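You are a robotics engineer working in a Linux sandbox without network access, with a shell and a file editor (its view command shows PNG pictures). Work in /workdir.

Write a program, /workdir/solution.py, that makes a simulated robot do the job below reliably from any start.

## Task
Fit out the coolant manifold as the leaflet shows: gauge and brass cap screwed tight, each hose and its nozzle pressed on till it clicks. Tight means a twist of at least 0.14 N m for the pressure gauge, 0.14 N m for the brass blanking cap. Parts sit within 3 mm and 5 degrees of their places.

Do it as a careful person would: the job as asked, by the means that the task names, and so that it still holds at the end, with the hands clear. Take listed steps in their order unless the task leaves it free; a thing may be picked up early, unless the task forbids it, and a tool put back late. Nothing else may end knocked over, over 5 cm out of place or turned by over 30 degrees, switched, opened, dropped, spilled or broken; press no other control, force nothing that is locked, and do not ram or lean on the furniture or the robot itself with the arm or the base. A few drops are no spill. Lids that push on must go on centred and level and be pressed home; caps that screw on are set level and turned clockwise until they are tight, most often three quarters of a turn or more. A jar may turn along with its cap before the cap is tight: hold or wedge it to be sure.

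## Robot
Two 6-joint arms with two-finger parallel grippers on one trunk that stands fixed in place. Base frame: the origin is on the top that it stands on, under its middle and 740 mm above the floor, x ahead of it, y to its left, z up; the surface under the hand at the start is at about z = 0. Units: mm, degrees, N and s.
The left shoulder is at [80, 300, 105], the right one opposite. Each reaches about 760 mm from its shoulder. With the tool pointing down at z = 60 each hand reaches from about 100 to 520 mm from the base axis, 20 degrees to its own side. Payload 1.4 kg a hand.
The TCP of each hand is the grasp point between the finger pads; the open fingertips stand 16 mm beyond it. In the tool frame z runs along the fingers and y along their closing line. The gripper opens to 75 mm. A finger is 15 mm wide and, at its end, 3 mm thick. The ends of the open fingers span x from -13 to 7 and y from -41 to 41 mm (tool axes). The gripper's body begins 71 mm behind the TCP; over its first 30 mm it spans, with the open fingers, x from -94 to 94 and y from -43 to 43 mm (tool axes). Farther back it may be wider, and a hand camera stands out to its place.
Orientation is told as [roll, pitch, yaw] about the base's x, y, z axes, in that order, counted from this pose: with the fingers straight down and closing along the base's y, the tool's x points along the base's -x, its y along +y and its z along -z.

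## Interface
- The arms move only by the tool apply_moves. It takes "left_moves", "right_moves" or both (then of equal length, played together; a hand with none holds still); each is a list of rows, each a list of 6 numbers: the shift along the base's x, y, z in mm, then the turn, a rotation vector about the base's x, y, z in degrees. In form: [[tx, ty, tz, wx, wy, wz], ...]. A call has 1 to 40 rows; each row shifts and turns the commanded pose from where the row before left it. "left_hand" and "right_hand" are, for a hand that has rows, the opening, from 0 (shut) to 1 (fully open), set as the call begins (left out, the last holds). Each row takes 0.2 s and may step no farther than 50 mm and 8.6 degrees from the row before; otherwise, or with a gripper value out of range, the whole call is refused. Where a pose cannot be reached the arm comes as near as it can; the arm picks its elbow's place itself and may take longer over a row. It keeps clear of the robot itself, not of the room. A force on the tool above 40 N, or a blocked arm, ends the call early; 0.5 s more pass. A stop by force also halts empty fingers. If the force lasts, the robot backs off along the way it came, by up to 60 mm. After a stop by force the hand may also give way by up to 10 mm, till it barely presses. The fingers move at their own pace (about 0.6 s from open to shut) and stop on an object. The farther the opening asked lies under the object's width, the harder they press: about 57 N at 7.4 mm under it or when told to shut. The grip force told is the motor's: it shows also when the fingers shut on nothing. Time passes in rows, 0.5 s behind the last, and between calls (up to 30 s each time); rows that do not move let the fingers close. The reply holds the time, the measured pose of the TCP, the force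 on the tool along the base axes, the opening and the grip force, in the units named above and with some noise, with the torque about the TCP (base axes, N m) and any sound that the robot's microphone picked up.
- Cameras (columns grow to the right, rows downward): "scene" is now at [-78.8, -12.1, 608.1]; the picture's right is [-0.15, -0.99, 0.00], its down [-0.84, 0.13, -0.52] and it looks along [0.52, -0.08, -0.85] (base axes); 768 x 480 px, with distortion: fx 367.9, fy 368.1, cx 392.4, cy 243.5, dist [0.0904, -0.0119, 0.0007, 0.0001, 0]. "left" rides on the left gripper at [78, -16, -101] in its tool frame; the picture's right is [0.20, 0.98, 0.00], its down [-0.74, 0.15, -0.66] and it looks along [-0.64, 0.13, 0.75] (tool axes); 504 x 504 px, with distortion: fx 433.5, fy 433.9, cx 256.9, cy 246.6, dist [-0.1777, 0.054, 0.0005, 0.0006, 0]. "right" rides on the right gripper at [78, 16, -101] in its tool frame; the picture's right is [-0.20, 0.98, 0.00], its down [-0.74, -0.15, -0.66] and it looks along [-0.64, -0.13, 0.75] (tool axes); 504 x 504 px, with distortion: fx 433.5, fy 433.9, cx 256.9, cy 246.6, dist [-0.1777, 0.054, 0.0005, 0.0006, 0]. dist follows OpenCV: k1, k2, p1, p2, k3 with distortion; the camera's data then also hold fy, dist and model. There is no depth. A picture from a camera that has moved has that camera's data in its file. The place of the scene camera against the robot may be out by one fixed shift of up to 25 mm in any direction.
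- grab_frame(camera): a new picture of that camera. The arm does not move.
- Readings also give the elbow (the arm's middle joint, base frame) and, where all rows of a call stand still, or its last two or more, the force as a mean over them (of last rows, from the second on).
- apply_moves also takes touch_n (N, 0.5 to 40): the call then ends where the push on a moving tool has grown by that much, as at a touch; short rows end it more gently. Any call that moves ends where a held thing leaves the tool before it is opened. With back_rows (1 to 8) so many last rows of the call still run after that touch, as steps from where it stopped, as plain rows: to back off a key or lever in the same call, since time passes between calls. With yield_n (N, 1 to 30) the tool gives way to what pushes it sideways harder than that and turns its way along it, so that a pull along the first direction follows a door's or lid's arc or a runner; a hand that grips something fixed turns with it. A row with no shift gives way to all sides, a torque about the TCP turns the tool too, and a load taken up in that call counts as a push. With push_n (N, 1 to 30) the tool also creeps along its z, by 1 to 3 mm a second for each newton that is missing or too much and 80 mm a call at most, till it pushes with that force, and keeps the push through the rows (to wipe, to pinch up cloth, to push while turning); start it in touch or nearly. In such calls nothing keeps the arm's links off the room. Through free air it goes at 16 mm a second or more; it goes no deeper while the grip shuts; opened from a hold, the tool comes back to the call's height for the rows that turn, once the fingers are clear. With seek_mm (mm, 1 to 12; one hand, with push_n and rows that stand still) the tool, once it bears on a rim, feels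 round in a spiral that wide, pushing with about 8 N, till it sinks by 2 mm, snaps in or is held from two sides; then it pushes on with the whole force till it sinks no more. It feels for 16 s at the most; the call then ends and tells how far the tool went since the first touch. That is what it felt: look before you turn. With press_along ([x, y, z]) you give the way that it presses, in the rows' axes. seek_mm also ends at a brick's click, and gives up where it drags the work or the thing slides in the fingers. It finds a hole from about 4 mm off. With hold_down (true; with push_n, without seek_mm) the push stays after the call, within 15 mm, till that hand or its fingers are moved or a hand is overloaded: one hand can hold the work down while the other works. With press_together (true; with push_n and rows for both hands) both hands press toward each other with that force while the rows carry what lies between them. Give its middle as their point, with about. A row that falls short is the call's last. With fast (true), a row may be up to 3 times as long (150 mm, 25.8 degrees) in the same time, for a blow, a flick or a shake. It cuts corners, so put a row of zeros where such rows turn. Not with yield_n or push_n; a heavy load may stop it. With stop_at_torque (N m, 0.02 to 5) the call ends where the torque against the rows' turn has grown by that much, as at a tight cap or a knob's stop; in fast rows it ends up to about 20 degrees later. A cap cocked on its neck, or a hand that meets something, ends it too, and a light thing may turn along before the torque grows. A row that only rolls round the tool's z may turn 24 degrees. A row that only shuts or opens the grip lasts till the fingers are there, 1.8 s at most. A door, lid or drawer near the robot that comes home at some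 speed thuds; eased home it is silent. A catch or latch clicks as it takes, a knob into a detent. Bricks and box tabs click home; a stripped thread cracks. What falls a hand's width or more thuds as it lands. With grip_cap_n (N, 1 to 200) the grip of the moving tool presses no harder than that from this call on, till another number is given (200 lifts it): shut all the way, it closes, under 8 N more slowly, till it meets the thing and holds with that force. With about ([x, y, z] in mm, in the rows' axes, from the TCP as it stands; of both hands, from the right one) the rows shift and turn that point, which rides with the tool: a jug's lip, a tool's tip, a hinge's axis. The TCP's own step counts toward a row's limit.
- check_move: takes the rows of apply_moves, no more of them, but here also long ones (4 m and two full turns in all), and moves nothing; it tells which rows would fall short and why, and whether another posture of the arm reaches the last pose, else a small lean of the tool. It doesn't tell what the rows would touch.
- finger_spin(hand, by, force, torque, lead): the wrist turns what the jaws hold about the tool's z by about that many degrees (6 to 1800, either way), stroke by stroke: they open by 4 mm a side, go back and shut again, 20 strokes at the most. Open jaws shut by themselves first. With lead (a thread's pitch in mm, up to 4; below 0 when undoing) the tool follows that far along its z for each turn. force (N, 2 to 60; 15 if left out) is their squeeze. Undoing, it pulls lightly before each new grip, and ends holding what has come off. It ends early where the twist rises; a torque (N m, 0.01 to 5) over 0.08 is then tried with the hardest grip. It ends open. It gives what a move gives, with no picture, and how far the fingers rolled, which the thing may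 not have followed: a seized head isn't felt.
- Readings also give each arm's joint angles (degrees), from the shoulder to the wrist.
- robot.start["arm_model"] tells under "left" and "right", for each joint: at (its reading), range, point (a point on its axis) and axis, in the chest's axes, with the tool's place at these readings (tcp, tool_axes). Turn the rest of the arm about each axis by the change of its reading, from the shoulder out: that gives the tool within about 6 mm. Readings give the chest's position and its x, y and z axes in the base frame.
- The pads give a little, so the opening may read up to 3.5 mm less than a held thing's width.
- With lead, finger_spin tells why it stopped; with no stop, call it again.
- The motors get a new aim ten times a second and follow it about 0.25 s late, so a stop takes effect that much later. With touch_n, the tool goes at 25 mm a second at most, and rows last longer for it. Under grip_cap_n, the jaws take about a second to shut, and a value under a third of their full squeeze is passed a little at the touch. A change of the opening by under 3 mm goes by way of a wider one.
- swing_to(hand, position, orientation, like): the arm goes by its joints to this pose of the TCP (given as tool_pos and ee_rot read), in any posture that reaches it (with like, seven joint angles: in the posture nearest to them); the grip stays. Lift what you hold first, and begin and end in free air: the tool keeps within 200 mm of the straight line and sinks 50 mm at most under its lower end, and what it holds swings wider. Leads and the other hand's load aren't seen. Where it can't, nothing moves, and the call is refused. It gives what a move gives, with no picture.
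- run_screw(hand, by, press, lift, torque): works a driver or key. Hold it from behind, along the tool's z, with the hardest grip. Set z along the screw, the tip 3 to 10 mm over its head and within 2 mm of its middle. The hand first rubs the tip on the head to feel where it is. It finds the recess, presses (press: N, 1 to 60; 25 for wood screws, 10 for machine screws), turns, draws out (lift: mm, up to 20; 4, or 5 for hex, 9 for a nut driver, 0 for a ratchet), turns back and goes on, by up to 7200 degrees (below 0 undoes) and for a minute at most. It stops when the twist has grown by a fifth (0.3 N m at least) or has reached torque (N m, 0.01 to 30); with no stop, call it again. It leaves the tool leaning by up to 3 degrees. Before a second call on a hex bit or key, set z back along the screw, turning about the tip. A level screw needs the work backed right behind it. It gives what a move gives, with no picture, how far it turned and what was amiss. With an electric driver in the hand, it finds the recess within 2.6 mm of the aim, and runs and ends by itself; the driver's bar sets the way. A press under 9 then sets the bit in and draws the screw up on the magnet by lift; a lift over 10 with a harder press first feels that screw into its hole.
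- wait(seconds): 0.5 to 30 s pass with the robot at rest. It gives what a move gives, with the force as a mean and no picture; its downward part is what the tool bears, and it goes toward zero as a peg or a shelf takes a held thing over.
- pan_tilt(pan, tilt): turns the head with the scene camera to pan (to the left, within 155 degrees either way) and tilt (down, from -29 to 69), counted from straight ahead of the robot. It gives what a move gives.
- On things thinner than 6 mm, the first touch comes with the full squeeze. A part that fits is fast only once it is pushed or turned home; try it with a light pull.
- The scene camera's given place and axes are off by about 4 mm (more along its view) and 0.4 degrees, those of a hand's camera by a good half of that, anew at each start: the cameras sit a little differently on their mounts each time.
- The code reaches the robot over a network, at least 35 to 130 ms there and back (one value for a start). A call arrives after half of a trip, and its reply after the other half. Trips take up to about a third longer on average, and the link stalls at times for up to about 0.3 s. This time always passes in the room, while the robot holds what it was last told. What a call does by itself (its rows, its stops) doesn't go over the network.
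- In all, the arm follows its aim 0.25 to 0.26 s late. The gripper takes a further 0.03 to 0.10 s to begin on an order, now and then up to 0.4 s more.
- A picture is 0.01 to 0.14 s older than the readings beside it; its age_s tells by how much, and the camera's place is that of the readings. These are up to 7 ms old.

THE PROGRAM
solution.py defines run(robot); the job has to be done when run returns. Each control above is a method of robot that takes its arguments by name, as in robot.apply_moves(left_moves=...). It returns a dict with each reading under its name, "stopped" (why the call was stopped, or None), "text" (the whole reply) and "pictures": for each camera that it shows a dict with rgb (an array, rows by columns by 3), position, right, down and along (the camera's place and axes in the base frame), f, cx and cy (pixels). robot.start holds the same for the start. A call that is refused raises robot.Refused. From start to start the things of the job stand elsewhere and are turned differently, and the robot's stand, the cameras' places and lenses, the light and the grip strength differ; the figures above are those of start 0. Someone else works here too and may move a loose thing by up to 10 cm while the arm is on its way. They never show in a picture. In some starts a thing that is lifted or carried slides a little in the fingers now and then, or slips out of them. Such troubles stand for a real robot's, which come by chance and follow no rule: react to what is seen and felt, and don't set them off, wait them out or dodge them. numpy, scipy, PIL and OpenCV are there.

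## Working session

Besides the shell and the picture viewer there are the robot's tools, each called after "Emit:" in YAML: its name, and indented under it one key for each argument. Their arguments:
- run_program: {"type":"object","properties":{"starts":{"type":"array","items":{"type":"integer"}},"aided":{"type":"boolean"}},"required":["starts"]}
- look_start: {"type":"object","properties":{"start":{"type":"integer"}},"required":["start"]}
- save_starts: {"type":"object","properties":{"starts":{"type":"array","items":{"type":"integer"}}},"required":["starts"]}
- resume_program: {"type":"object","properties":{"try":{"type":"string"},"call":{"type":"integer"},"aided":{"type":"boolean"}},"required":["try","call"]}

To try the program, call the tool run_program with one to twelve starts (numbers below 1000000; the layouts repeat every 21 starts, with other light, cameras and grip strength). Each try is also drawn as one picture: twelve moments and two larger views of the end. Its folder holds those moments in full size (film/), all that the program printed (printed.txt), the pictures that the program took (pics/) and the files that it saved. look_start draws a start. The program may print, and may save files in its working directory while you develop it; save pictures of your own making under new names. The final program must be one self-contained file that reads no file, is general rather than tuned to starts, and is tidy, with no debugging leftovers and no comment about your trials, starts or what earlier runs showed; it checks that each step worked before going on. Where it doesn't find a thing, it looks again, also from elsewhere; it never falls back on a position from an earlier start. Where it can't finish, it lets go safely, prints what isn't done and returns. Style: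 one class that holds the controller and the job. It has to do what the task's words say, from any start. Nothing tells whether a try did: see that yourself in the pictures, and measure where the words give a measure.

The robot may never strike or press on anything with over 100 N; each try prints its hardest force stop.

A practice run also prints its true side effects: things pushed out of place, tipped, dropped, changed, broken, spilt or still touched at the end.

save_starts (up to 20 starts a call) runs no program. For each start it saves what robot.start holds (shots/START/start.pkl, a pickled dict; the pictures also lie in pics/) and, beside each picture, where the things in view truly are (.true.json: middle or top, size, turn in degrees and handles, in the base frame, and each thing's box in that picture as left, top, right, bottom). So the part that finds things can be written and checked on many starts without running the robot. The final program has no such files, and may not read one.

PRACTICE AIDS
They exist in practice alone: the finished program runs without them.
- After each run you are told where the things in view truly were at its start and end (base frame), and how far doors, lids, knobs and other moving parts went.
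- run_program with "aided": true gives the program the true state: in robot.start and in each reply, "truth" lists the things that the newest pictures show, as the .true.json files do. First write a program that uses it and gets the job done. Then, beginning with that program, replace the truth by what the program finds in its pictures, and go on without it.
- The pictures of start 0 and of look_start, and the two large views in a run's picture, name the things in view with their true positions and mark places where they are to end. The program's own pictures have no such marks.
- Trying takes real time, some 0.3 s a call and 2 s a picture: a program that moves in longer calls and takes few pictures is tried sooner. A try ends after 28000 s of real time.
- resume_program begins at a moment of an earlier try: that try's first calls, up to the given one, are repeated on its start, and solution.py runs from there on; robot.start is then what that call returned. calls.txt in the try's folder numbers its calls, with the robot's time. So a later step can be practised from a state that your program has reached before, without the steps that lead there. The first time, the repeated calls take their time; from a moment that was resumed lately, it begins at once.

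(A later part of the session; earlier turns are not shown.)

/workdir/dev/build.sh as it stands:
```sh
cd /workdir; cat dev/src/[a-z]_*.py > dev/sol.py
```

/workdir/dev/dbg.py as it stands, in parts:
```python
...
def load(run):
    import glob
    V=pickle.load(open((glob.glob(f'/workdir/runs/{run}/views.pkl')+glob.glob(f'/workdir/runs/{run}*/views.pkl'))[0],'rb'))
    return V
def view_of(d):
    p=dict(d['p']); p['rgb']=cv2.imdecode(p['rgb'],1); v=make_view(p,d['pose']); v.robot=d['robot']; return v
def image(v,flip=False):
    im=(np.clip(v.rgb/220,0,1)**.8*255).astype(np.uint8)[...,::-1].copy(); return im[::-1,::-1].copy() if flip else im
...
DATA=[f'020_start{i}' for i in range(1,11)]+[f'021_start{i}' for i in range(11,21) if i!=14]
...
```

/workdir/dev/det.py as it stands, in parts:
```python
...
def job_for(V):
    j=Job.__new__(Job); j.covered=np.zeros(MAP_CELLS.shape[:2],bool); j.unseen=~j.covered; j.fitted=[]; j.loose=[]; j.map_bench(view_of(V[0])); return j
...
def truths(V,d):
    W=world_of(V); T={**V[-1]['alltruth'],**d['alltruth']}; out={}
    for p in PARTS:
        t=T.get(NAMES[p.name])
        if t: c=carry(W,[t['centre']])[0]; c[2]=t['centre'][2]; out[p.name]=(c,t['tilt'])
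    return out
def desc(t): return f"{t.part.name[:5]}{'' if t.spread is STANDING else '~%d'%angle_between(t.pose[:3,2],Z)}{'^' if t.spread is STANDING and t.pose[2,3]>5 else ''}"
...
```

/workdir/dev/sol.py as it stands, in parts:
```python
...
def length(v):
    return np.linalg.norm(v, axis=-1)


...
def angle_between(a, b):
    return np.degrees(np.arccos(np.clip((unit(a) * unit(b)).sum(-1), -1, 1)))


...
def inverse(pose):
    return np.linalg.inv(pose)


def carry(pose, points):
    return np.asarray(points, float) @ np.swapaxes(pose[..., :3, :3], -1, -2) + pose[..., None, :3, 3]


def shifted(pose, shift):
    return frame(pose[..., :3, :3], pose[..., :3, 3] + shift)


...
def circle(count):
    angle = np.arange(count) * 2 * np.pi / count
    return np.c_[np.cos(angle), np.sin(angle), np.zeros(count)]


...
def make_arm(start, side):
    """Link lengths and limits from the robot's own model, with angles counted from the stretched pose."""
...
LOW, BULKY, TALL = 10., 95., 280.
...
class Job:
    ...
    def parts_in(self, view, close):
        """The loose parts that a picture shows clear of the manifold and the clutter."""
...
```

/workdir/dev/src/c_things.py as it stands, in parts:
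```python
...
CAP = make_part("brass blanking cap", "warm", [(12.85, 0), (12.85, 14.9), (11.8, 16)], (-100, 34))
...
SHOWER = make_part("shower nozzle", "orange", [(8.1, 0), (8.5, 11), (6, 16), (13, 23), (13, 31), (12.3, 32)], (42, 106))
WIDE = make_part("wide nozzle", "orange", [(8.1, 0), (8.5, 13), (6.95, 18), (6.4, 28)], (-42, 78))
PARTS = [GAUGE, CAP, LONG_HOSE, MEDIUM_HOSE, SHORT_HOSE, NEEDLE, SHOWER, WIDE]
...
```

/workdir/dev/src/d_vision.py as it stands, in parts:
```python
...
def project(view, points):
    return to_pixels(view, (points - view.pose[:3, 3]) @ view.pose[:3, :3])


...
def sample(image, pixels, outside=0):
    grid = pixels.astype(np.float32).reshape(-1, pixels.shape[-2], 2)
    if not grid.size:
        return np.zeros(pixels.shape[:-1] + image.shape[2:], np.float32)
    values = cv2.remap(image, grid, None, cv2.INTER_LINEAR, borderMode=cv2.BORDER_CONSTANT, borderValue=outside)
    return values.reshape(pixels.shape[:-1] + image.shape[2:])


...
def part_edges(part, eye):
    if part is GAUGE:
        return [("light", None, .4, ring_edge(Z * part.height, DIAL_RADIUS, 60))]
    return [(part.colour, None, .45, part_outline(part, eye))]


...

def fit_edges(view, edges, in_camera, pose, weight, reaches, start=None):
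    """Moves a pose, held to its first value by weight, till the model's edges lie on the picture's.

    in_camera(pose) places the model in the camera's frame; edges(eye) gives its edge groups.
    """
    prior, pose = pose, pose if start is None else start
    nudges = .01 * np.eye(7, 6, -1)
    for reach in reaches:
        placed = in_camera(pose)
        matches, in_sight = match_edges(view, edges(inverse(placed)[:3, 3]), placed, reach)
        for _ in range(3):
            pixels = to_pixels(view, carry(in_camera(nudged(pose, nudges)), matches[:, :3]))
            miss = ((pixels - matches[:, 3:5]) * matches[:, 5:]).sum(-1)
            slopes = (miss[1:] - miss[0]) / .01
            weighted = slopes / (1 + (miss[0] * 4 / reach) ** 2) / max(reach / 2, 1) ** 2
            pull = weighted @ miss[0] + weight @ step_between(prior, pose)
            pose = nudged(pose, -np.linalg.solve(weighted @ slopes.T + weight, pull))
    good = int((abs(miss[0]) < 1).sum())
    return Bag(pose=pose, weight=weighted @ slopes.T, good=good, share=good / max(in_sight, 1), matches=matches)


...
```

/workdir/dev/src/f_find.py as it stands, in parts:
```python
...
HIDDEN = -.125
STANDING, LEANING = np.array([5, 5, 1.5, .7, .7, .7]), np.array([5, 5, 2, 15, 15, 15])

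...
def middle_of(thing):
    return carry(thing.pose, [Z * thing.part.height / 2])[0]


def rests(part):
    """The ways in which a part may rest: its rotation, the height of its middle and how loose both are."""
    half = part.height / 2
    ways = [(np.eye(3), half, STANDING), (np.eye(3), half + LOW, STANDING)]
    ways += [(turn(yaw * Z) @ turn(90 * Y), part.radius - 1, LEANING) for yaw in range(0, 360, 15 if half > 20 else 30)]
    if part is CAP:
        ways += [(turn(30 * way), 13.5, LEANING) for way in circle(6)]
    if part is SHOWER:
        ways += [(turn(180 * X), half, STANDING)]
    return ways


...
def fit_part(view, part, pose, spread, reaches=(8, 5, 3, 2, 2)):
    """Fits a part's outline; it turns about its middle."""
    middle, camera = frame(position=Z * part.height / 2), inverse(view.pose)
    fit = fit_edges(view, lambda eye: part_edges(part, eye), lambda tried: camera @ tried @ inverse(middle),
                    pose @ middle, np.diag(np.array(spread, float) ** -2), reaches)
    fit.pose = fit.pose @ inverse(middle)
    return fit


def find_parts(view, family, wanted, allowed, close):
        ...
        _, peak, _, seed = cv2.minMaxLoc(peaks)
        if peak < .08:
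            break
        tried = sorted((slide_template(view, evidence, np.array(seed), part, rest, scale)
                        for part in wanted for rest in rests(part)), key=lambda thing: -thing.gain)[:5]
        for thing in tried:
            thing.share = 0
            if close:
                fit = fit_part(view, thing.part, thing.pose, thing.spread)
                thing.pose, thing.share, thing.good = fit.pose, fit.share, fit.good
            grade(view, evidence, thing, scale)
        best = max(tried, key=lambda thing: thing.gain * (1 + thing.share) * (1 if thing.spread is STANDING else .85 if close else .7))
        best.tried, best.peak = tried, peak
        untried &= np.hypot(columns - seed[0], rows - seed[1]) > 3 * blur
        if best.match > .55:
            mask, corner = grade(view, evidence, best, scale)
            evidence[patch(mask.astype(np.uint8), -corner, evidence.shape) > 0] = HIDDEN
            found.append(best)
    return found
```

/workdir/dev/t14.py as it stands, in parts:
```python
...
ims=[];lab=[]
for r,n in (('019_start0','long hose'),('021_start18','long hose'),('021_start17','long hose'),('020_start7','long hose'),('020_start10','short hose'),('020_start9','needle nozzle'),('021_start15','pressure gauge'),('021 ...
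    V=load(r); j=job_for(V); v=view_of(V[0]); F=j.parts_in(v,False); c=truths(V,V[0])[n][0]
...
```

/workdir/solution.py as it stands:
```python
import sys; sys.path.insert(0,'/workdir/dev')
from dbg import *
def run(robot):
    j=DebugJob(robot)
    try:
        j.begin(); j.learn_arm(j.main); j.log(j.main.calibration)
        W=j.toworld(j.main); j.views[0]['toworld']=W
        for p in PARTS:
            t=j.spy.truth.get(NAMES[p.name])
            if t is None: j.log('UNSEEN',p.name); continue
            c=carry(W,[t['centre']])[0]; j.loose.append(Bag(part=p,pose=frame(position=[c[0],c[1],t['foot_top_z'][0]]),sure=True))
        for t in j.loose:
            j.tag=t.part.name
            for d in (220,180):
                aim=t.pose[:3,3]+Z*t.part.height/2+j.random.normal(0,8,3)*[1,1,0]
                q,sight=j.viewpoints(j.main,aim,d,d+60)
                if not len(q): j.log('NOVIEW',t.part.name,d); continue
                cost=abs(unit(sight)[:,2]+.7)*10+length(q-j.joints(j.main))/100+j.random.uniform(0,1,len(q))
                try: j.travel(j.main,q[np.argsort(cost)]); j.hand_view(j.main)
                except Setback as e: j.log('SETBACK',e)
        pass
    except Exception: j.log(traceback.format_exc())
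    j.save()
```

```bash
cd /workdir; cat dev/exp.py | head -120; python3 -c "
import json
d=json.load(open('start0/pics/000_scene.json')); print(d.keys())
"; python3 - <<'E'
import json,glob
f=sorted(glob.glob('/workdir/shots/0/pics/*scene.true.json'))
print(f)
d=json.load(open(f[0]))
for t in (d if isinstance(d,list) else d['things']):
    print({k:v for k,v in t.items() if k!='box'})
E
```

```text
import pickle,sys,time,os
from sol import *
np.set_printoptions(precision=1,suppress=True,linewidth=200)
def ori(yaw,tilt,spin=0): return turn(yaw*Z)@turn(-tilt*Y)@turn(spin*Z)@TOOL_DOWN
def P(p,yaw=0,tilt=0,spin=0): return frame(ori(yaw,tilt,spin),np.array(p,float))
class Exp:
    def __init__(s,robot,state=None):
        s.r=robot; s.last=robot.start; s.n=0; s.f=open('log.txt','w'); s.views={}; s.truth={}
        if state:
            s.arms,s.M,s.side,s.mem=pickle.load(open(state,'rb')); s.arm=s.arms[s.side]; return
        p=robot.start['pictures']['scene']; s.M=find_manifold(make_view(p,read_camera(p))); s.mem={}
        s.arms={a:make_arm(robot.start,a) for a in('left','right')}
        for a in s.arms.values(): a.stand=inverse(s.M)@a.root
        s.side='right' if s.M[1,3]<0 else 'left'; s.arm=s.arms[s.side]; s.note(robot.start)
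    def state(s,name): pickle.dump((s.arms,s.M,s.side,s.mem),open(name,'wb')); s.log('STATE',name,'call',s.n)
    def log(s,*a): print(*a,file=s.f,flush=True)
    def note(s,r):
        for t in r.get('truth',[]): s.truth[t['name']]=t
    def call(s,name,quiet=False,**k):
        r=getattr(s.r,name)(**k); s.n+=1; s.note(r)
        if 'right_tool_pos' in r:
            s.last=r; a=s.arm.side; T=s.tool()
            extra=[l for l in r['text'].split('\n') if not l.startswith(('left_','right_','chest','time_s','head')) and 'joints allow' not in l]
            if not quiet: s.log(s.n,name,r['time_s'],'p',T[:3,3],'r',turn_of(T[:3,:3]@TOOL_DOWN),'F',r[a+'_contact_force'],'M',r[a+'_moment'],'o',r[a+'_opening'],r[a+'_gripper_force'],r['stopped'] or '',extra or '')
        return r
    def q(s): return backward(s.arm,inverse(s.arm.root)@read_pose(s.last,s.arm.side))
    def tool(s): return true_tool(s.arm,s.q(),s.arm.calibration)
    def rows(s,rows,hand=None,**k):
        rows=np.array(rows,float).tolist()
        if hand is not None: k[s.arm.side+'_hand']=hand/75
        for i in range(0,len(rows),40):
            k[s.arm.side+'_moves']=rows[i:i+40]; r=s.call('apply_moves',**k)
            if r['stopped']: break
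        return r
    def go(s,T,step=40,still=0,joint=False,**k):
        a=s.arm; q=joints_for(a,T); assert joint_room(a,q)>0,q
        A=read_pose(s.last,a.side); d=step_between(A,a.root@forward(a,q)[0])
        n=int(max(length(d[:3])/step,length(d[3:])/7))+1
        if joint:
            n=int(n*1.5)+2; Ts=a.root@forward(a,np.linspace(s.q(),q,n+1))[0]; rows=list(step_between(Ts[:-1],Ts[1:]))
        else: rows=[d/n]*n
        r=s.rows(rows+[np.zeros(6)]*still,**k); 
        if not k.get('quiet'): s.log('     miss',step_between(T,s.tool()))
        return r
    def settle(s,T,tol=.5,n=6):
        for i in range(n):
            if length(step_between(T,s.tool())[:3])<tol: break
            s.go(T,quiet=True)
        s.log('   settled',i,step_between(T,s.tool()))
    def look(s,name=None,cal=True,arm=None):
        arm=arm or s.arm; p=s.call('grab_frame',camera=arm.side)['pictures'][arm.side]
        q=backward(arm,inverse(arm.root)@read_camera(p)@inverse(arm.mount))
        pose,J=camera_slopes(arm,q,arm.calibration); v=make_view(p,pose)
        if cal:
            C=J@arm.doubt@J.T+np.diag(PICTURE_SPREAD**2); span=min(100,8*np.sqrt(C[:3,:3].trace()/4+C[3:,3:].trace()*4))
            f=fit_edges(v,manifold_edges,inverse,pose,np.linalg.inv(C),(12,8,5,3,2,2) if span>15 else (5,3,2,2),aim_at_manifold(v,span) if span>15 else None)
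            s.log(s.n,'  look',round(span),f.good,round(f.share,2),step_between(pose,f.pose))
            if f.good>60:
                arm.sights.append((q,f.pose,loosened(f.weight*2,PICTURE_SPREAD))); calibrate(arm,3); v.pose=f.pose
        v.tool=v.pose@inverse(true_mount(arm,arm.calibration))
        s.views[name or s.n]=dict(p=p,pose=v.pose,tool=v.tool,other={a.side:true_tool(a,backward(a,inverse(a.root)@read_pose(s.last,a.side)),a.calibration) for a in s.arms.values()},opening=s.last[s.side+'_opening'],truth=dict(s.truth),n=s.n)
        return v
    def calib(s):
        for T in (P([-70,0,150],8,8),P([-20,50,110],40,-3),P([-20,-50,110],-30,0,-30),P([-110,0,110],10,28),P([-20,0,90],10,-8)):
            s.go(T,joint=True,quiet=True); s.look()
        s.log(s.arm.calibration)
    def where(s,name):
        t=s.truth[name]; c=np.array(t['centre'])-[339.3,-220.2,0]; c[2]=t['foot_top_z'][0]; return c
    def fit(s,v,part,pose,spread=(3,3,1,1,1,1),reaches=(12,8,5,3,2,2)):
        f=fit_edges(v,lambda e:part_edges(part,e),lambda T:inverse(v.pose)@T,pose,np.diag(np.array(spread,float)**-2),reaches)
        s.log('     fit',part.name,f.good,round(f.share,2),f.pose[:3,3],np.degrees(f.pose[:2,2])); return f.pose
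    def save(s): pickle.dump(s.views,open('views.pkl','wb'))
def twist(e,T,deg,n,sink=0,**k):
    a=e.arm; Ts=np.array([frame(turn(-t*deg*Z)@T[:3,:3],T[:3,3]-t*sink*Z) for t in np.linspace(0,1,n+1)])
    R=a.root@forward(a,joints_for(a,Ts))[0]
    return e.rows(list(step_between(R[:-1],R[1:]))+[np.zeros(6)]*k.pop('still',0),**k),Ts[-1]
dict_keys(['position', 'right', 'down', 'along', 'f', 'cx', 'cy', 'fy', 'dist', 'model', 'age_s'])
['/workdir/shots/0/pics/000_scene.true.json']
{'name': 'pressure gauge', 'centre': [188.0, -225.0, 17.0], 'size': [40.0, 40.0, 34.0], 'yaw': 12.0, 'tilt': 0, 'foot_top_z': [0.0, 34.0]}
{'name': 'brass blanking cap', 'centre': [420.0, -483.0, 8.0], 'size': [26.0, 26.0, 16.0], 'yaw': -177.0, 'tilt': 0, 'foot_top_z': [0.0, 16.0]}
{'name': 'long coolant hose', 'centre': [432.0, 16.0, 63.0], 'size': [17.0, 17.0, 107.0], 'yaw': -67.0, 'tilt': 0, 'foot_top_z': [10.0, 117.0]}
{'name': 'medium coolant hose', 'centre': [383.0, -5.0, 49.0], 'size': [17.0, 17.0, 79.0], 'yaw': -67.0, 'tilt': 0, 'foot_top_z': [10.0, 89.0]}
{'name': 'short coolant hose', 'centre': [399.0, -161.0, 25.0], 'size': [17.0, 17.0, 51.0], 'yaw': 22.0, 'tilt': 0, 'foot_top_z': [0.0, 51.0]}
{'name': 'needle nozzle', 'centre': [420.0, -353.0, 20.0], 'size': [17.0, 17.0, 40.0], 'yaw': 165.0, 'tilt': 0, 'foot_top_z': [0.0, 40.0]}
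{'name': 'shower nozzle', 'centre': [306.0, -199.0, 16.0], 'size': [26.0, 26.0, 32.0], 'yaw': 20.0, 'tilt': 0, 'foot_top_z': [0.0, 32.0]}
{'name': 'wide nozzle', 'centre': [198.0, -289.0, 14.0], 'size': [17.0, 17.0, 28.0], 'yaw': 86.0, 'tilt': 0, 'foot_top_z': [0.0, 28.0]}
{'name': 'yellow collet', 'centre': [419.0, 182.0, 23.0], 'size': [26.0, 26.0, 34.0], 'yaw': -90.0, 'tilt': 0, 'foot_top_z': [6.0, 40.0]}
{'name': 'blue collet', 'centre': [363.0, 182.0, 23.0], 'size': [26.0, 26.0, 34.0], 'yaw': -90.0, 'tilt': 0, 'foot_top_z': [6.0, 40.0]}
{'name': 'blue collet', 'centre': [307.0, 182.0, 23.0], 'size': [26.0, 26.0, 34.0], 'yaw': -90.0, 'tilt': 0, 'foot_top_z': [6.0, 40.0]}
{'name': 'knurled collet nut', 'centre': [255.0, 289.0, 11.0], 'size': [42.0, 42.0, 21.0], 'yaw': -90.0, 'tilt': 0, 'foot_top_z': [0.0, 21.0]}
{'name': 'nozzle peg board', 'centre': [340.0, -425.0, 9.0], 'size': [52.0, 216.0, 17.0], 'yaw': -90.0, 'tilt': 0, 'foot_top_z': [0.0, 17.0]}
{'name': 'ball stylus', 'centre': [419.0, 128.0, 47.0], 'size': [8.0, 8.0, 81.0], 'yaw': -90.0, 'tilt': 0, 'foot_top_z': [6.0, 87.0]}
{'name': 'spot drill', 'centre': [363.0, 128.0, 43.0], 'size': [12.0, 12.0, 74.0], 'yaw': -90.0, 'tilt': 0, 'foot_top_z': [6.0, 80.0]}
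{'name': 'collet block', 'centre': [335.0, 155.0, 9.0], 'size': [96.0, 212.0, 18.0], 'yaw': -90.0, 'tilt': 0, 'foot_top_z': [0.0, 18.0]}
```

```bash
cd /workdir; for r in 016 017; do echo == $r; cat runs/${r}_start0/solution.py | tail -16; grep -v look runs/${r}_start0/log.txt | cut -c1-190 | tail -42; done
```

```text
== 016
def run(robot):
    e=Exp(robot,'/workdir/runs/015_start0/s2.pkl'); O=np.zeros(6); N='pressure gauge'; T=e.mem['T']
    def see(k): 
        v=e.look(k); t=e.truth[N]; e.log('     ',k,(np.array(t['centre'])-[339.3,-220.2,17])[2],t['yaw'],'tool',e.tool()[:3,3],turn_of(e.tool()[:3,:3]@TOOL_DOWN)[2].round(1),e.last['right_moment'],e.last['right_contact_force'],e.last['right_opening'],[l for l in e.last['text'].split('\n') if 'heard' in l])
    e.rows([O]*12,push_n=5); see('g')
    for i in range(9):
        if i:
            e.rows([O],hand=54,quiet=True); twist(e,T,-150,20,quiet=True)
            T=P([0.5,100,71-.6*i],120,0); e.settle(T,1); e.rows([O],hand=0,quiet=True); see(f'{i}')
        r,T=twist(e,T,150,22,.6,stop_at_torque=.12,quiet=True,**(dict(push_n=4) if i==0 else {})); see(f'{i}_')
        if r['stopped']: e.log(r['stopped']); break
    e.state('s3.pkl'); T=e.tool()
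    for j in range(25): 
        r,T=twist(e,T,3,1,still=2,quiet=True); see(f't{j}')
        if 'heard' in r['text']: break
    e.save()
   settled 3 [-0.3 -0.5 -0.8 -0.1  0.1 -0. ]
      3 36.0 -48.0 tool [ 0.2 99.9 69. ] 120.1 [-0.01, -0.03, 0.03] [0.2, -0.2, -0.8] 38.7 []
      3_ 36.0 162.0 tool [ -1.  100.7  68.3] -29.9 [0.03, 0.04, 0.06] [-2.2, -0.5, -1.1] 38.7 []
   settled 5 [-1.2 -0.7 -1.8 -0.2  0.1 -0. ]
      4 36.0 162.0 tool [ 0.4 99.7 66.6] 120.1 [0.02, -0.03, -0.01] [-0.2, 0.5, -1.3] 38.7 []
      4_ 35.0 13.0 tool [ -0.1 100.8  66. ] -29.6 [0.16, 0.26, 0.07] [3.1, 1.5, 2.6] 38.7 []
   settled 5 [-0.1 -0.8 -0.1 -0.3  0.2 -0.1]
      5 35.0 13.0 tool [ 0.3 99.7 68.1] 119.9 [0.01, 0.02, 0.01] [-0.8, 0.2, -0.3] 38.9 []
      5_ 35.0 -136.0 tool [ -0.2 100.3  67.3] -29.6 [0.23, 0.16, 0.03] [1.8, -0.1, 2.0] 38.8 []
   settled 3 [-0.2  0.3  0.2  0.1  0.1  0.4]
      6 35.0 -136.0 tool [ -0.3 100.3  67.8] 120.5 [-0.1, 0.3, 0.05] [1.6, 0.1, -0.4] 38.6 []
      6_ 34.0 74.0 tool [ -0.4 100.7  67.4] -29.7 [-0.1, 0.49, 0.04] [4.4, 2.0, 2.2] 38.6 []
   settled 0 [ 0.2  0.8  0.5  0.1 -0.2  0. ]
      7 34.0 74.0 tool [ -0.3 100.3  67.1] 120.2 [-0.17, 0.21, -0.05] [0.5, 0.5, -0.7] 38.6 []
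      7_ 34.0 55.0 tool [ -0.5 100.4  67.3] 101.4 [0.07, -0.03, -0.09] [0.4, 0.6, 0.6] 38.6 []
stopped in row 4 (right hand): the torque grew by the amount asked; the commanded pose is now the measured one
STATE s3.pkl call 70
      t0 34.0 54.0 tool [ -0.3 100.   67.2] 100.2 [0.02, 0.28, 0.15] [-0.2, -0.8, -0.7] 38.6 []
      t1 34.0 51.0 tool [-0.3 99.6 67. ] 97.1 [0.11, -0.12, 0.16] [-0.6, -1.0, -0.3] 38.6 []
      t2 34.0 49.0 tool [-0.4 99.4 67. ] 94.6 [0.07, 0.05, 0.2] [-0.5, -0.4, -0.4] 38.6 []
      t3 34.0 46.0 tool [-0.4 99.3 67. ] 91.7 [0.23, -0.21, 0.21] [-1.5, -1.6, -1.4] 38.6 []
      t4 34.0 43.0 tool [-0.4 99.5 67. ] 88.9 [0.2, -0.15, 0.23] [-1.6, -1.2, -0.1] 38.6 []
      t5 34.0 41.0 tool [-0.1 99.4 67. ] 86.2 [0.01, 0.42, 0.26] [0.6, -1.2, 0.1] 38.6 []
      t6 34.0 38.0 tool [-0.3 99.4 66.9] 83.3 [-0.06, 0.13, 0.43] [0.2, -0.5, 0.0] 38.6 []
      t7 34.0 38.0 tool [-0.1 99.4 67. ] 83.0 [0.0, 0.02, 0.69] [0.0, 0.2, -0.8] 38.6 []
      t8 34.0 38.0 tool [-0.4 99.9 66.9] 81.7 [0.0, -0.23, 0.98] [-2.3, -1.9, -1.2] 38.6 []
      t9 34.0 38.0 tool [ -0.5 100.5  67. ] 79.8 [0.02, 0.11, 1.09] [-0.2, -1.2, 0.1] 38.6 []
      t10 34.0 38.0 tool [ -0.3 101.   66.7] 78.0 [-0.04, 0.05, 1.28] [-0.7, -0.9, -0.2] 38.6 []
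      t11 34.0 38.0 tool [ -0.3 100.2  67. ] 74.5 [-0.03, 0.22, 1.17] [0.2, -1.9, -0.2] 38.6 []
      t12 34.0 38.0 tool [-0.7 98.9 67. ] 70.7 [-0.02, 0.32, 1.06] [1.5, -1.5, -0.2] 38.7 []
      t13 34.0 38.0 tool [-1.3 97.8 67.2] 66.0 [-0.09, -0.05, 0.86] [1.2, 0.1, 0.6] 38.6 []
      t14 34.0 38.0 tool [-1.4 97.6 67.1] 64.0 [0.01, 0.13, 1.0] [0.2, -1.3, 0.3] 38.6 []
      t15 34.0 38.0 tool [-1.3 98.1 67.1] 62.4 [-0.09, 0.2, 1.09] [0.4, 0.0, 0.1] 38.6 []
      t16 34.0 38.0 tool [-1.5 97.9 67. ] 60.1 [-0.03, 0.26, 1.25] [-0.2, -1.0, -1.0] 38.7 []
      t17 34.0 38.0 tool [-2.1 97.6 66.9] 56.9 [-0.02, 0.14, 1.21] [-0.8, -0.5, -0.3] 39.0 []
      t18 34.0 38.0 tool [-3.5 95.8 66.5] 51.1 [0.17, 0.26, 0.7] [0.5, -2.6, 0.2] 39.0 []
      t19 34.0 38.0 tool [-3.3 96.1 66.8] 48.1 [0.2, 0.43, 0.79] [0.9, -2.2, 0.0] 39.2 []
      t20 34.0 38.0 tool [-3.1 96.4 66.8] 46.1 [0.03, 0.32, 0.99] [0.8, 0.6, 0.4] 39.1 []
      t21 34.0 38.0 tool [-3.1 96.6 66.7] 44.2 [0.08, 0.31, 1.11] [0.0, -0.6, -0.6] 39.1 []
      t22 34.0 38.0 tool [-3.4 96.6 66.7] 42.2 [0.09, 0.32, 1.31] [-0.2, -1.6, -0.3] 39.0 []
      t23 34.0 38.0 tool [-2.9 97.2 66.6] 38.4 [0.08, 0.24, 1.08] [-0.5, -0.6, -0.4] 39.0 []
      t24 34.0 38.0 tool [-4.6 96.7 66.6] 33.7 [-0.09, 0.04, 0.91] [-1.7, -0.8, -1.6] 38.9 []
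== 017
    e.log(a.limits,a.links,a.hand)
    q0=e.q(); hub=np.array([0,0,80,40,0,0.])
    def rows(qs):
        T=a.root@forward(a,np.array(qs))[0]; return step_between(T[:-1],T[1:]).tolist()
    e.rows(rows(np.linspace(q0,hub,14))+[[0]*6]*2,hand=35); q0=e.q()
    while len(out)<260:
        r,h=rng.uniform(60,230),np.radians(rng.uniform(-60,110))
        T=P([r*np.cos(h),r*np.sin(h),rng.uniform(15,110)-64],rng.uniform(-180,180),rng.uniform(-25,50))
        q=backward(a,T)
        if joint_room(a,q)<3: continue
        qs=np.linspace(q0,q,31); t=time.time()
        try: r=robot.check_move(right_moves=rows(qs))
        except robot.Refused as x: e.log('refused',x); continue
        out.append((qs,r))
        if len(out)<9: e.log(q,{k:v for k,v in r.items() if k!='truth'},time.time()-t)
    pickle.dump((e.arms,out),open('cm.pkl','wb'))
[[-148.  -88.  -88.  -88.  -88. -118.]
 [ 173.  118.   85.   88.   88.  118.]] [ 20.  +40.9j  -0. +264.j  245.1 +60.j   74.   +0.j ] [ 44.1   0.1 166.3]
1 apply_moves 2.1 p [-84.5 -90.7  22.9] r [ 0.1 14.6 -0.1] F [-0.7, 0.6, 0.8] M [0.04, 0.0, 0.01] o 35.3 0.0 stopped in row 8 (right hand): the force on the tool passed its limit at 40 N (th
[115.4 -17.1  51.7  56.6  -1.2 -46.1] {'stopped': None, 'text': 'every row is in reach', 'every row is in reach': '', 'pictures': {}} 0.09385514259338379
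[53.2 -4.5 43.7 69.9 13.  33.1] {'stopped': None, 'text': "right hand would fall short: row 29, 30 (row 29: the arm would meet the robot's body; short by 4.0 mm and 0.0 degrees; no clear pos
[ 44.8 -10.6  42.8  59.   -1.9 -59. ] {'stopped': None, 'text': 'every row is in reach', 'every row is in reach': '', 'pictures': {}} 0.09821319580078125
[-56.6 -20.5  48.8  65.1   4.1  50. ] {'stopped': None, 'text': 'every row is in reach', 'every row is in reach': '', 'pictures': {}} 0.08771443367004395
[-41.4  14.3  19.   75.   -9.  -25.3] {'stopped': None, 'text': 'every row is in reach', 'every row is in reach': '', 'pictures': {}} 0.08809638023376465
[ 84.    1.   37.9  60.7  -4.5 -24.5] {'stopped': None, 'text': 'every row is in reach', 'every row is in reach': '', 'pictures': {}} 0.09625506401062012
[ 92.5 -46.9  47.7  81.5   7.1 -42.6] {'stopped': None, 'text': "right hand would fall short: row 27, 28, 29, 30 (row 27: the arm would meet the robot's body; short by 5.0 mm and 5.0 degrees
[ 29.3 -49.   47.6  80.8 -16.   55.6] {'stopped': None, 'text': "right hand would fall short: row 29 (row 29: the arm would meet the robot's body; short by 4.0 mm and 2.0 degrees; no clear p
```

```bash
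cd /workdir; cat runs/016_start0/printed.txt | cut -c1-300| tail -30; python3 - <<'E'
import sys; sys.path.insert(0,'dev')
from dbg import *
s=pickle.load(open('shots/0/start.pkl','rb'))
for side in('left','right'):
    a=make_arm(s,side); print(a.limits,a.links,a.hand,a.mount)
E
```

```text
[[-173.  -88.  -88.  -88.  -88. -118.]
 [ 148.  118.   85.   88.   88.  118.]] [ 20. +40.9j  -0.+264.1j 245. +60.j   74.  +0.j ] [ 43.9  -0.1 166.3] [[   0.2   -0.7   -0.6   78.9]
 [   1.     0.2    0.1  -15.6]
 [  -0.    -0.7    0.8 -100. ]
 [   0.     0.     0.     1. ]]
[[-148.  -88.  -88.  -88.  -88. -118.]
 [ 173.  118.   85.   88.   88.  118.]] [ 20.  +40.9j  -0. +264.j  245.1 +60.j   74.   +0.j ] [ 44.1   0.1 166.3] [[  -0.2   -0.7   -0.6   77.6]
 [   1.    -0.2   -0.1   16.7]
 [  -0.    -0.7    0.8 -100.3]
 [   0.     0.     0.     1. ]]
```

```bash
cd /workdir; python3 - <<'E'
import re
def sub(f,a,b):
    s=open(f).read(); assert s.count(a)==1,(f,a,s.count(a)); open(f,'w').write(s.replace(a,b))
sub('dev/src/c_things.py','[(8.1, 0), (8.5, 13), (6.95, 18), (6.4, 28)]','[(8.1, 0), (8.45, 13), (6.9, 18), (6.2, 27), (5.2, 28)]')
f='dev/src/d_vision.py'
sub(f,'def fit_edges(view, edges, in_camera, pose, weight, reaches, start=None):','def fit_edges(view, edges, in_camera, pose, weight, reaches, start=None, bleed=0.):')
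sub(f,'''edges(eye) gives its edge groups.
''','''edges(eye) gives its edge groups.
    All edges together may seem to lie bleed pixels farther out or in than they do.
''')
sub(f,'''            weighted = slopes / (1 + (miss[0] * 4 / reach) ** 2) / max(reach / 2, 1) ** 2
''','''            trust = 1 / (1 + (miss[0] * 4 / reach) ** 2) / max(reach / 2, 1) ** 2
            weighted = (slopes - (slopes @ trust)[:, None] * bleed ** 2 / (1 + bleed ** 2 * trust.sum())) * trust
''')
f='dev/src/f_find.py'
sub(f,'''    ways = [(np.eye(3), half, STANDING), (np.eye(3), half + LOW, STANDING)]
''','''    ways = [(np.eye(3), half + .4 * LOW, STANDING)]
''')
sub(f,'''np.array([5, 5, 2, 15, 15, 15])''','''np.array([5, 5, 3, 15, 15, 15])''')
sub(f,'''np.diag(np.array(spread, float) ** -2), reaches)
    fit.pose = fit.pose @ inverse(middle)
    return fit
''','''np.diag(np.array(spread, float) ** -2), reaches, bleed=.3)
    fit.pose = fit.pose @ inverse(middle)
    return fit


def fit_resting(view, thing, reaches=(8, 5, 3, 2, 2)):
    """Fits a loose part. One that stands is put on the bench or on a board, by its size and the ground round it."""
    part, pose = thing.part, thing.pose
    if thing.spread is STANDING:
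        thing.pose = fit_part(view, part, pose, (20, 20, 10, .5, .5, .5), reaches).pose
        middle, eye = middle_of(thing), view.pose[:3, 3]
        foot = middle - Z * part.height / 2
        ground = project(view, foot + (part.radius + 6) * circle(24)[circle(24) @ (eye - foot) > 0])
        level = LOW * (foot[2] + 14 * (.45 - sample(view.maps["bench"], ground, .45).mean()) > LOW / 2)
        pose = shifted(thing.pose, (middle - eye) * (level - foot[2]) / min(middle[2] - eye[2], -40))
        reaches = (4, 3, 2, 2)
    fit = fit_part(view, part, pose, thing.spread, reaches)
    thing.pose, thing.share = fit.pose, fit.share
''')
sub(f,'''                fit = fit_part(view, thing.part, thing.pose, thing.spread)
                thing.pose, thing.share, thing.good = fit.pose, fit.share, fit.good
''','''                fit_resting(view, thing)
''')
sub(f,'''        best.tried, best.peak = tried, peak
''','')
sub(f,'''            found.append(best)
''','''            best.sure = (min(best.share, best.match) > (.55 if best.part is CAP else .72) and best.shown > .7
                         and length(middle_of(best) - view.pose[:3, 3]) < 330)
            found.append(best)
''')
E
sh dev/build.sh
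cat > dev/det2.py <<'E'
from det import *
from multiprocessing import Pool
def one(r):
    V=load(r); j=job_for(V); out=[]
    for k,d in enumerate(V):
        if not d.get('tag'): continue
        v=view_of(d); t0=time.time(); F=j.parts_in(v,True); tr=truths(V,d); dt=time.time()-t0; hit=False
        for t in F:
            e,n=min((length(middle_of(t)-c),n) for n,(c,_) in tr.items()); ok=e<30 and n==t.part.name and (tr[n][1]>15)==(angle_between(t.pose[:3,2],Z)>15) and abs(tr[n][0][2]-middle_of(t)[2])<5
            if n==d['tag'] and e<30 and t.sure: hit=True
            out.append(dict(r=r,k=k,ok=ok,tag=n==d['tag'] and e<30,n=n if e<45 else '-',d=desc(t),e=e,dz=middle_of(t)[2]-tr[n][0][2],match=t.match,share=t.share,sure=t.sure,shown=t.shown,dist=length(middle_of(t)-v.pose[:3,3]),dt=dt,pose=t.pose,part=t.part.name))
        if not hit: out.append(dict(r=r,k=k,miss=d['tag']))
    return out
if __name__=='__main__':
    cv2.setNumThreads(1)
    O=sum(Pool(2).map(one,DATA),[]); pickle.dump(O,open('/workdir/tmp/det2.pkl','wb'))
    print('MISS',' '.join(f"{o['r'][9:]}/{o['k']}{o['miss'][:4]}" for o in O if 'miss' in o)); O=[o for o in O if 'miss' not in o]
    print('time',np.mean([o['dt'] for o in O]),'sure ok',sum(o['sure'] and o['ok'] for o in O))
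    for o in O:
        if not o['ok'] and o['sure']: print('BAD',o['r'][9:],o['k'],'T' if o['tag'] else '',o['n'][:5],o['d'],*[f'{k} {o[k]:.2g}' for k in ('e','dz','match','share','shown')],round(o['dist']))
E
cd dev; time OMP_NUM_THREADS=1 OPENBLAS_NUM_THREADS=1 python3 det2.py 2>&1 | tail -50
```

```text
MISS 1/12long 1/13medi 1/14medi 3/14medi 4/12long 4/13medi 5/11long 5/12long 5/13medi 5/14medi 8/7pres 8/8pres 8/12long 8/14medi 10/14medi 12/8bras 12/9bras 15/8pres 15/12long 15/14medi 17/12long 20/8pres
time 1.402276876589803 sure ok 523
BAD 5 17  long  short^ e 28 dz -28 match 0.78 share 0.85 shown 0.73 307
BAD 7 12  - brass~65 e 74 dz -50 match 0.58 share 0.79 shown 0.79 226
BAD 7 13  - brass~89 e 78 dz -51 match 0.57 share 0.58 shown 0.86 219
BAD 7 14  long  short^ e 28 dz -27 match 0.77 share 0.82 shown 0.92 244
BAD 11 17  - brass~25 e 1.2e+02 dz -11 match 0.69 share 0.57 shown 0.81 307
BAD 13 13  long  short^ e 28 dz -28 match 0.8 share 0.74 shown 1 269
BAD 13 14  long  mediu^ e 14 dz -14 match 0.72 share 0.94 shown 0.87 245
BAD 13 16  - brass~18 e 88 dz -11 match 0.62 share 0.73 shown 0.96 314
BAD 17 14  long  short^ e 28 dz -28 match 0.78 share 0.76 shown 0.99 246
real	3m18.392s
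user	6m23.009s
sys	0m0.639s
```

```bash
cd /workdir/dev; cat mont.py; cat > t18.py <<'E'
from det import *
O=pickle.load(open('/workdir/tmp/det2.pkl','rb'))
cases=[('020_start1',12),('020_start1',13),('020_start1',14),('020_start3',14),('020_start4',12),('020_start5',11),('020_start5',13),('020_start8',7),('020_start8',12),('020_start7',12),('020_start7',14),('021_start13',13),('021_start13',14),('021_start13',16),('021_start15',8),('021_start12',8)]
ims=[]
for r,k in cases:
    V=load(r); v=view_of(V[k]); im=image(v)
    for o in O:
        if o['r']==r and o['k']==k and 'miss' not in o:
            p=next(p for p in PARTS if p.name==o['part']); e=carry(inverse(o['pose']),[v.pose[:3,3]])[0]
            px=project(v,carry(o['pose'],part_edges(p,e)[0][3][:,:3]))
            for x in px: cv2.circle(im,tuple(x.round().astype(int)),1,(0,255,0) if o['sure'] else (0,0,255),-1)
    im=im[::-1,::-1].copy(); y=14
    cv2.putText(im,f"{r[9:]}/{k}",(400,20),0,.7,(255,255,255),2)
    for o in O:
        if o['r']==r and o['k']==k and 'miss' not in o and o['dist']<330:
            cv2.putText(im,f"{o['d']} m{o['match']:.2f} s{o['share']:.2f} v{o['shown']:.2f}",(2,y+4),0,.7,(0,255,255),2); y+=22
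    ims.append(cv2.resize(im,(380,380),interpolation=cv2.INTER_AREA))
cv2.imwrite('/workdir/tmp/m.png',np.vstack([np.hstack(ims[i:i+4]) for i in range(0,16,4)]))
E
python3 t18.py
```

```text
import cv2, numpy as np, sys
def mont(files, cols, out, scale=1.0, labels=None):
    ims=[cv2.imread(f) if isinstance(f,str) else f for f in files]
    ims=[cv2.resize(i,None,fx=scale,fy=scale,interpolation=cv2.INTER_CUBIC if scale>1 else cv2.INTER_AREA) for i in ims]
    h=max(i.shape[0] for i in ims); w=max(i.shape[1] for i in ims)
    rows=(len(ims)+cols-1)//cols
    M=np.zeros((rows*h,cols*w,3),np.uint8)
    for k,i in enumerate(ims):
        if labels: 
            i=i.copy(); cv2.putText(i,str(labels[k]),(4,16),cv2.FONT_HERSHEY_SIMPLEX,0.5,(0,255,255),1,cv2.LINE_AA)
        M[k//cols*h:k//cols*h+i.shape[0],k%cols*w:k%cols*w+i.shape[1]]=i
    cv2.imwrite(out,M)
```

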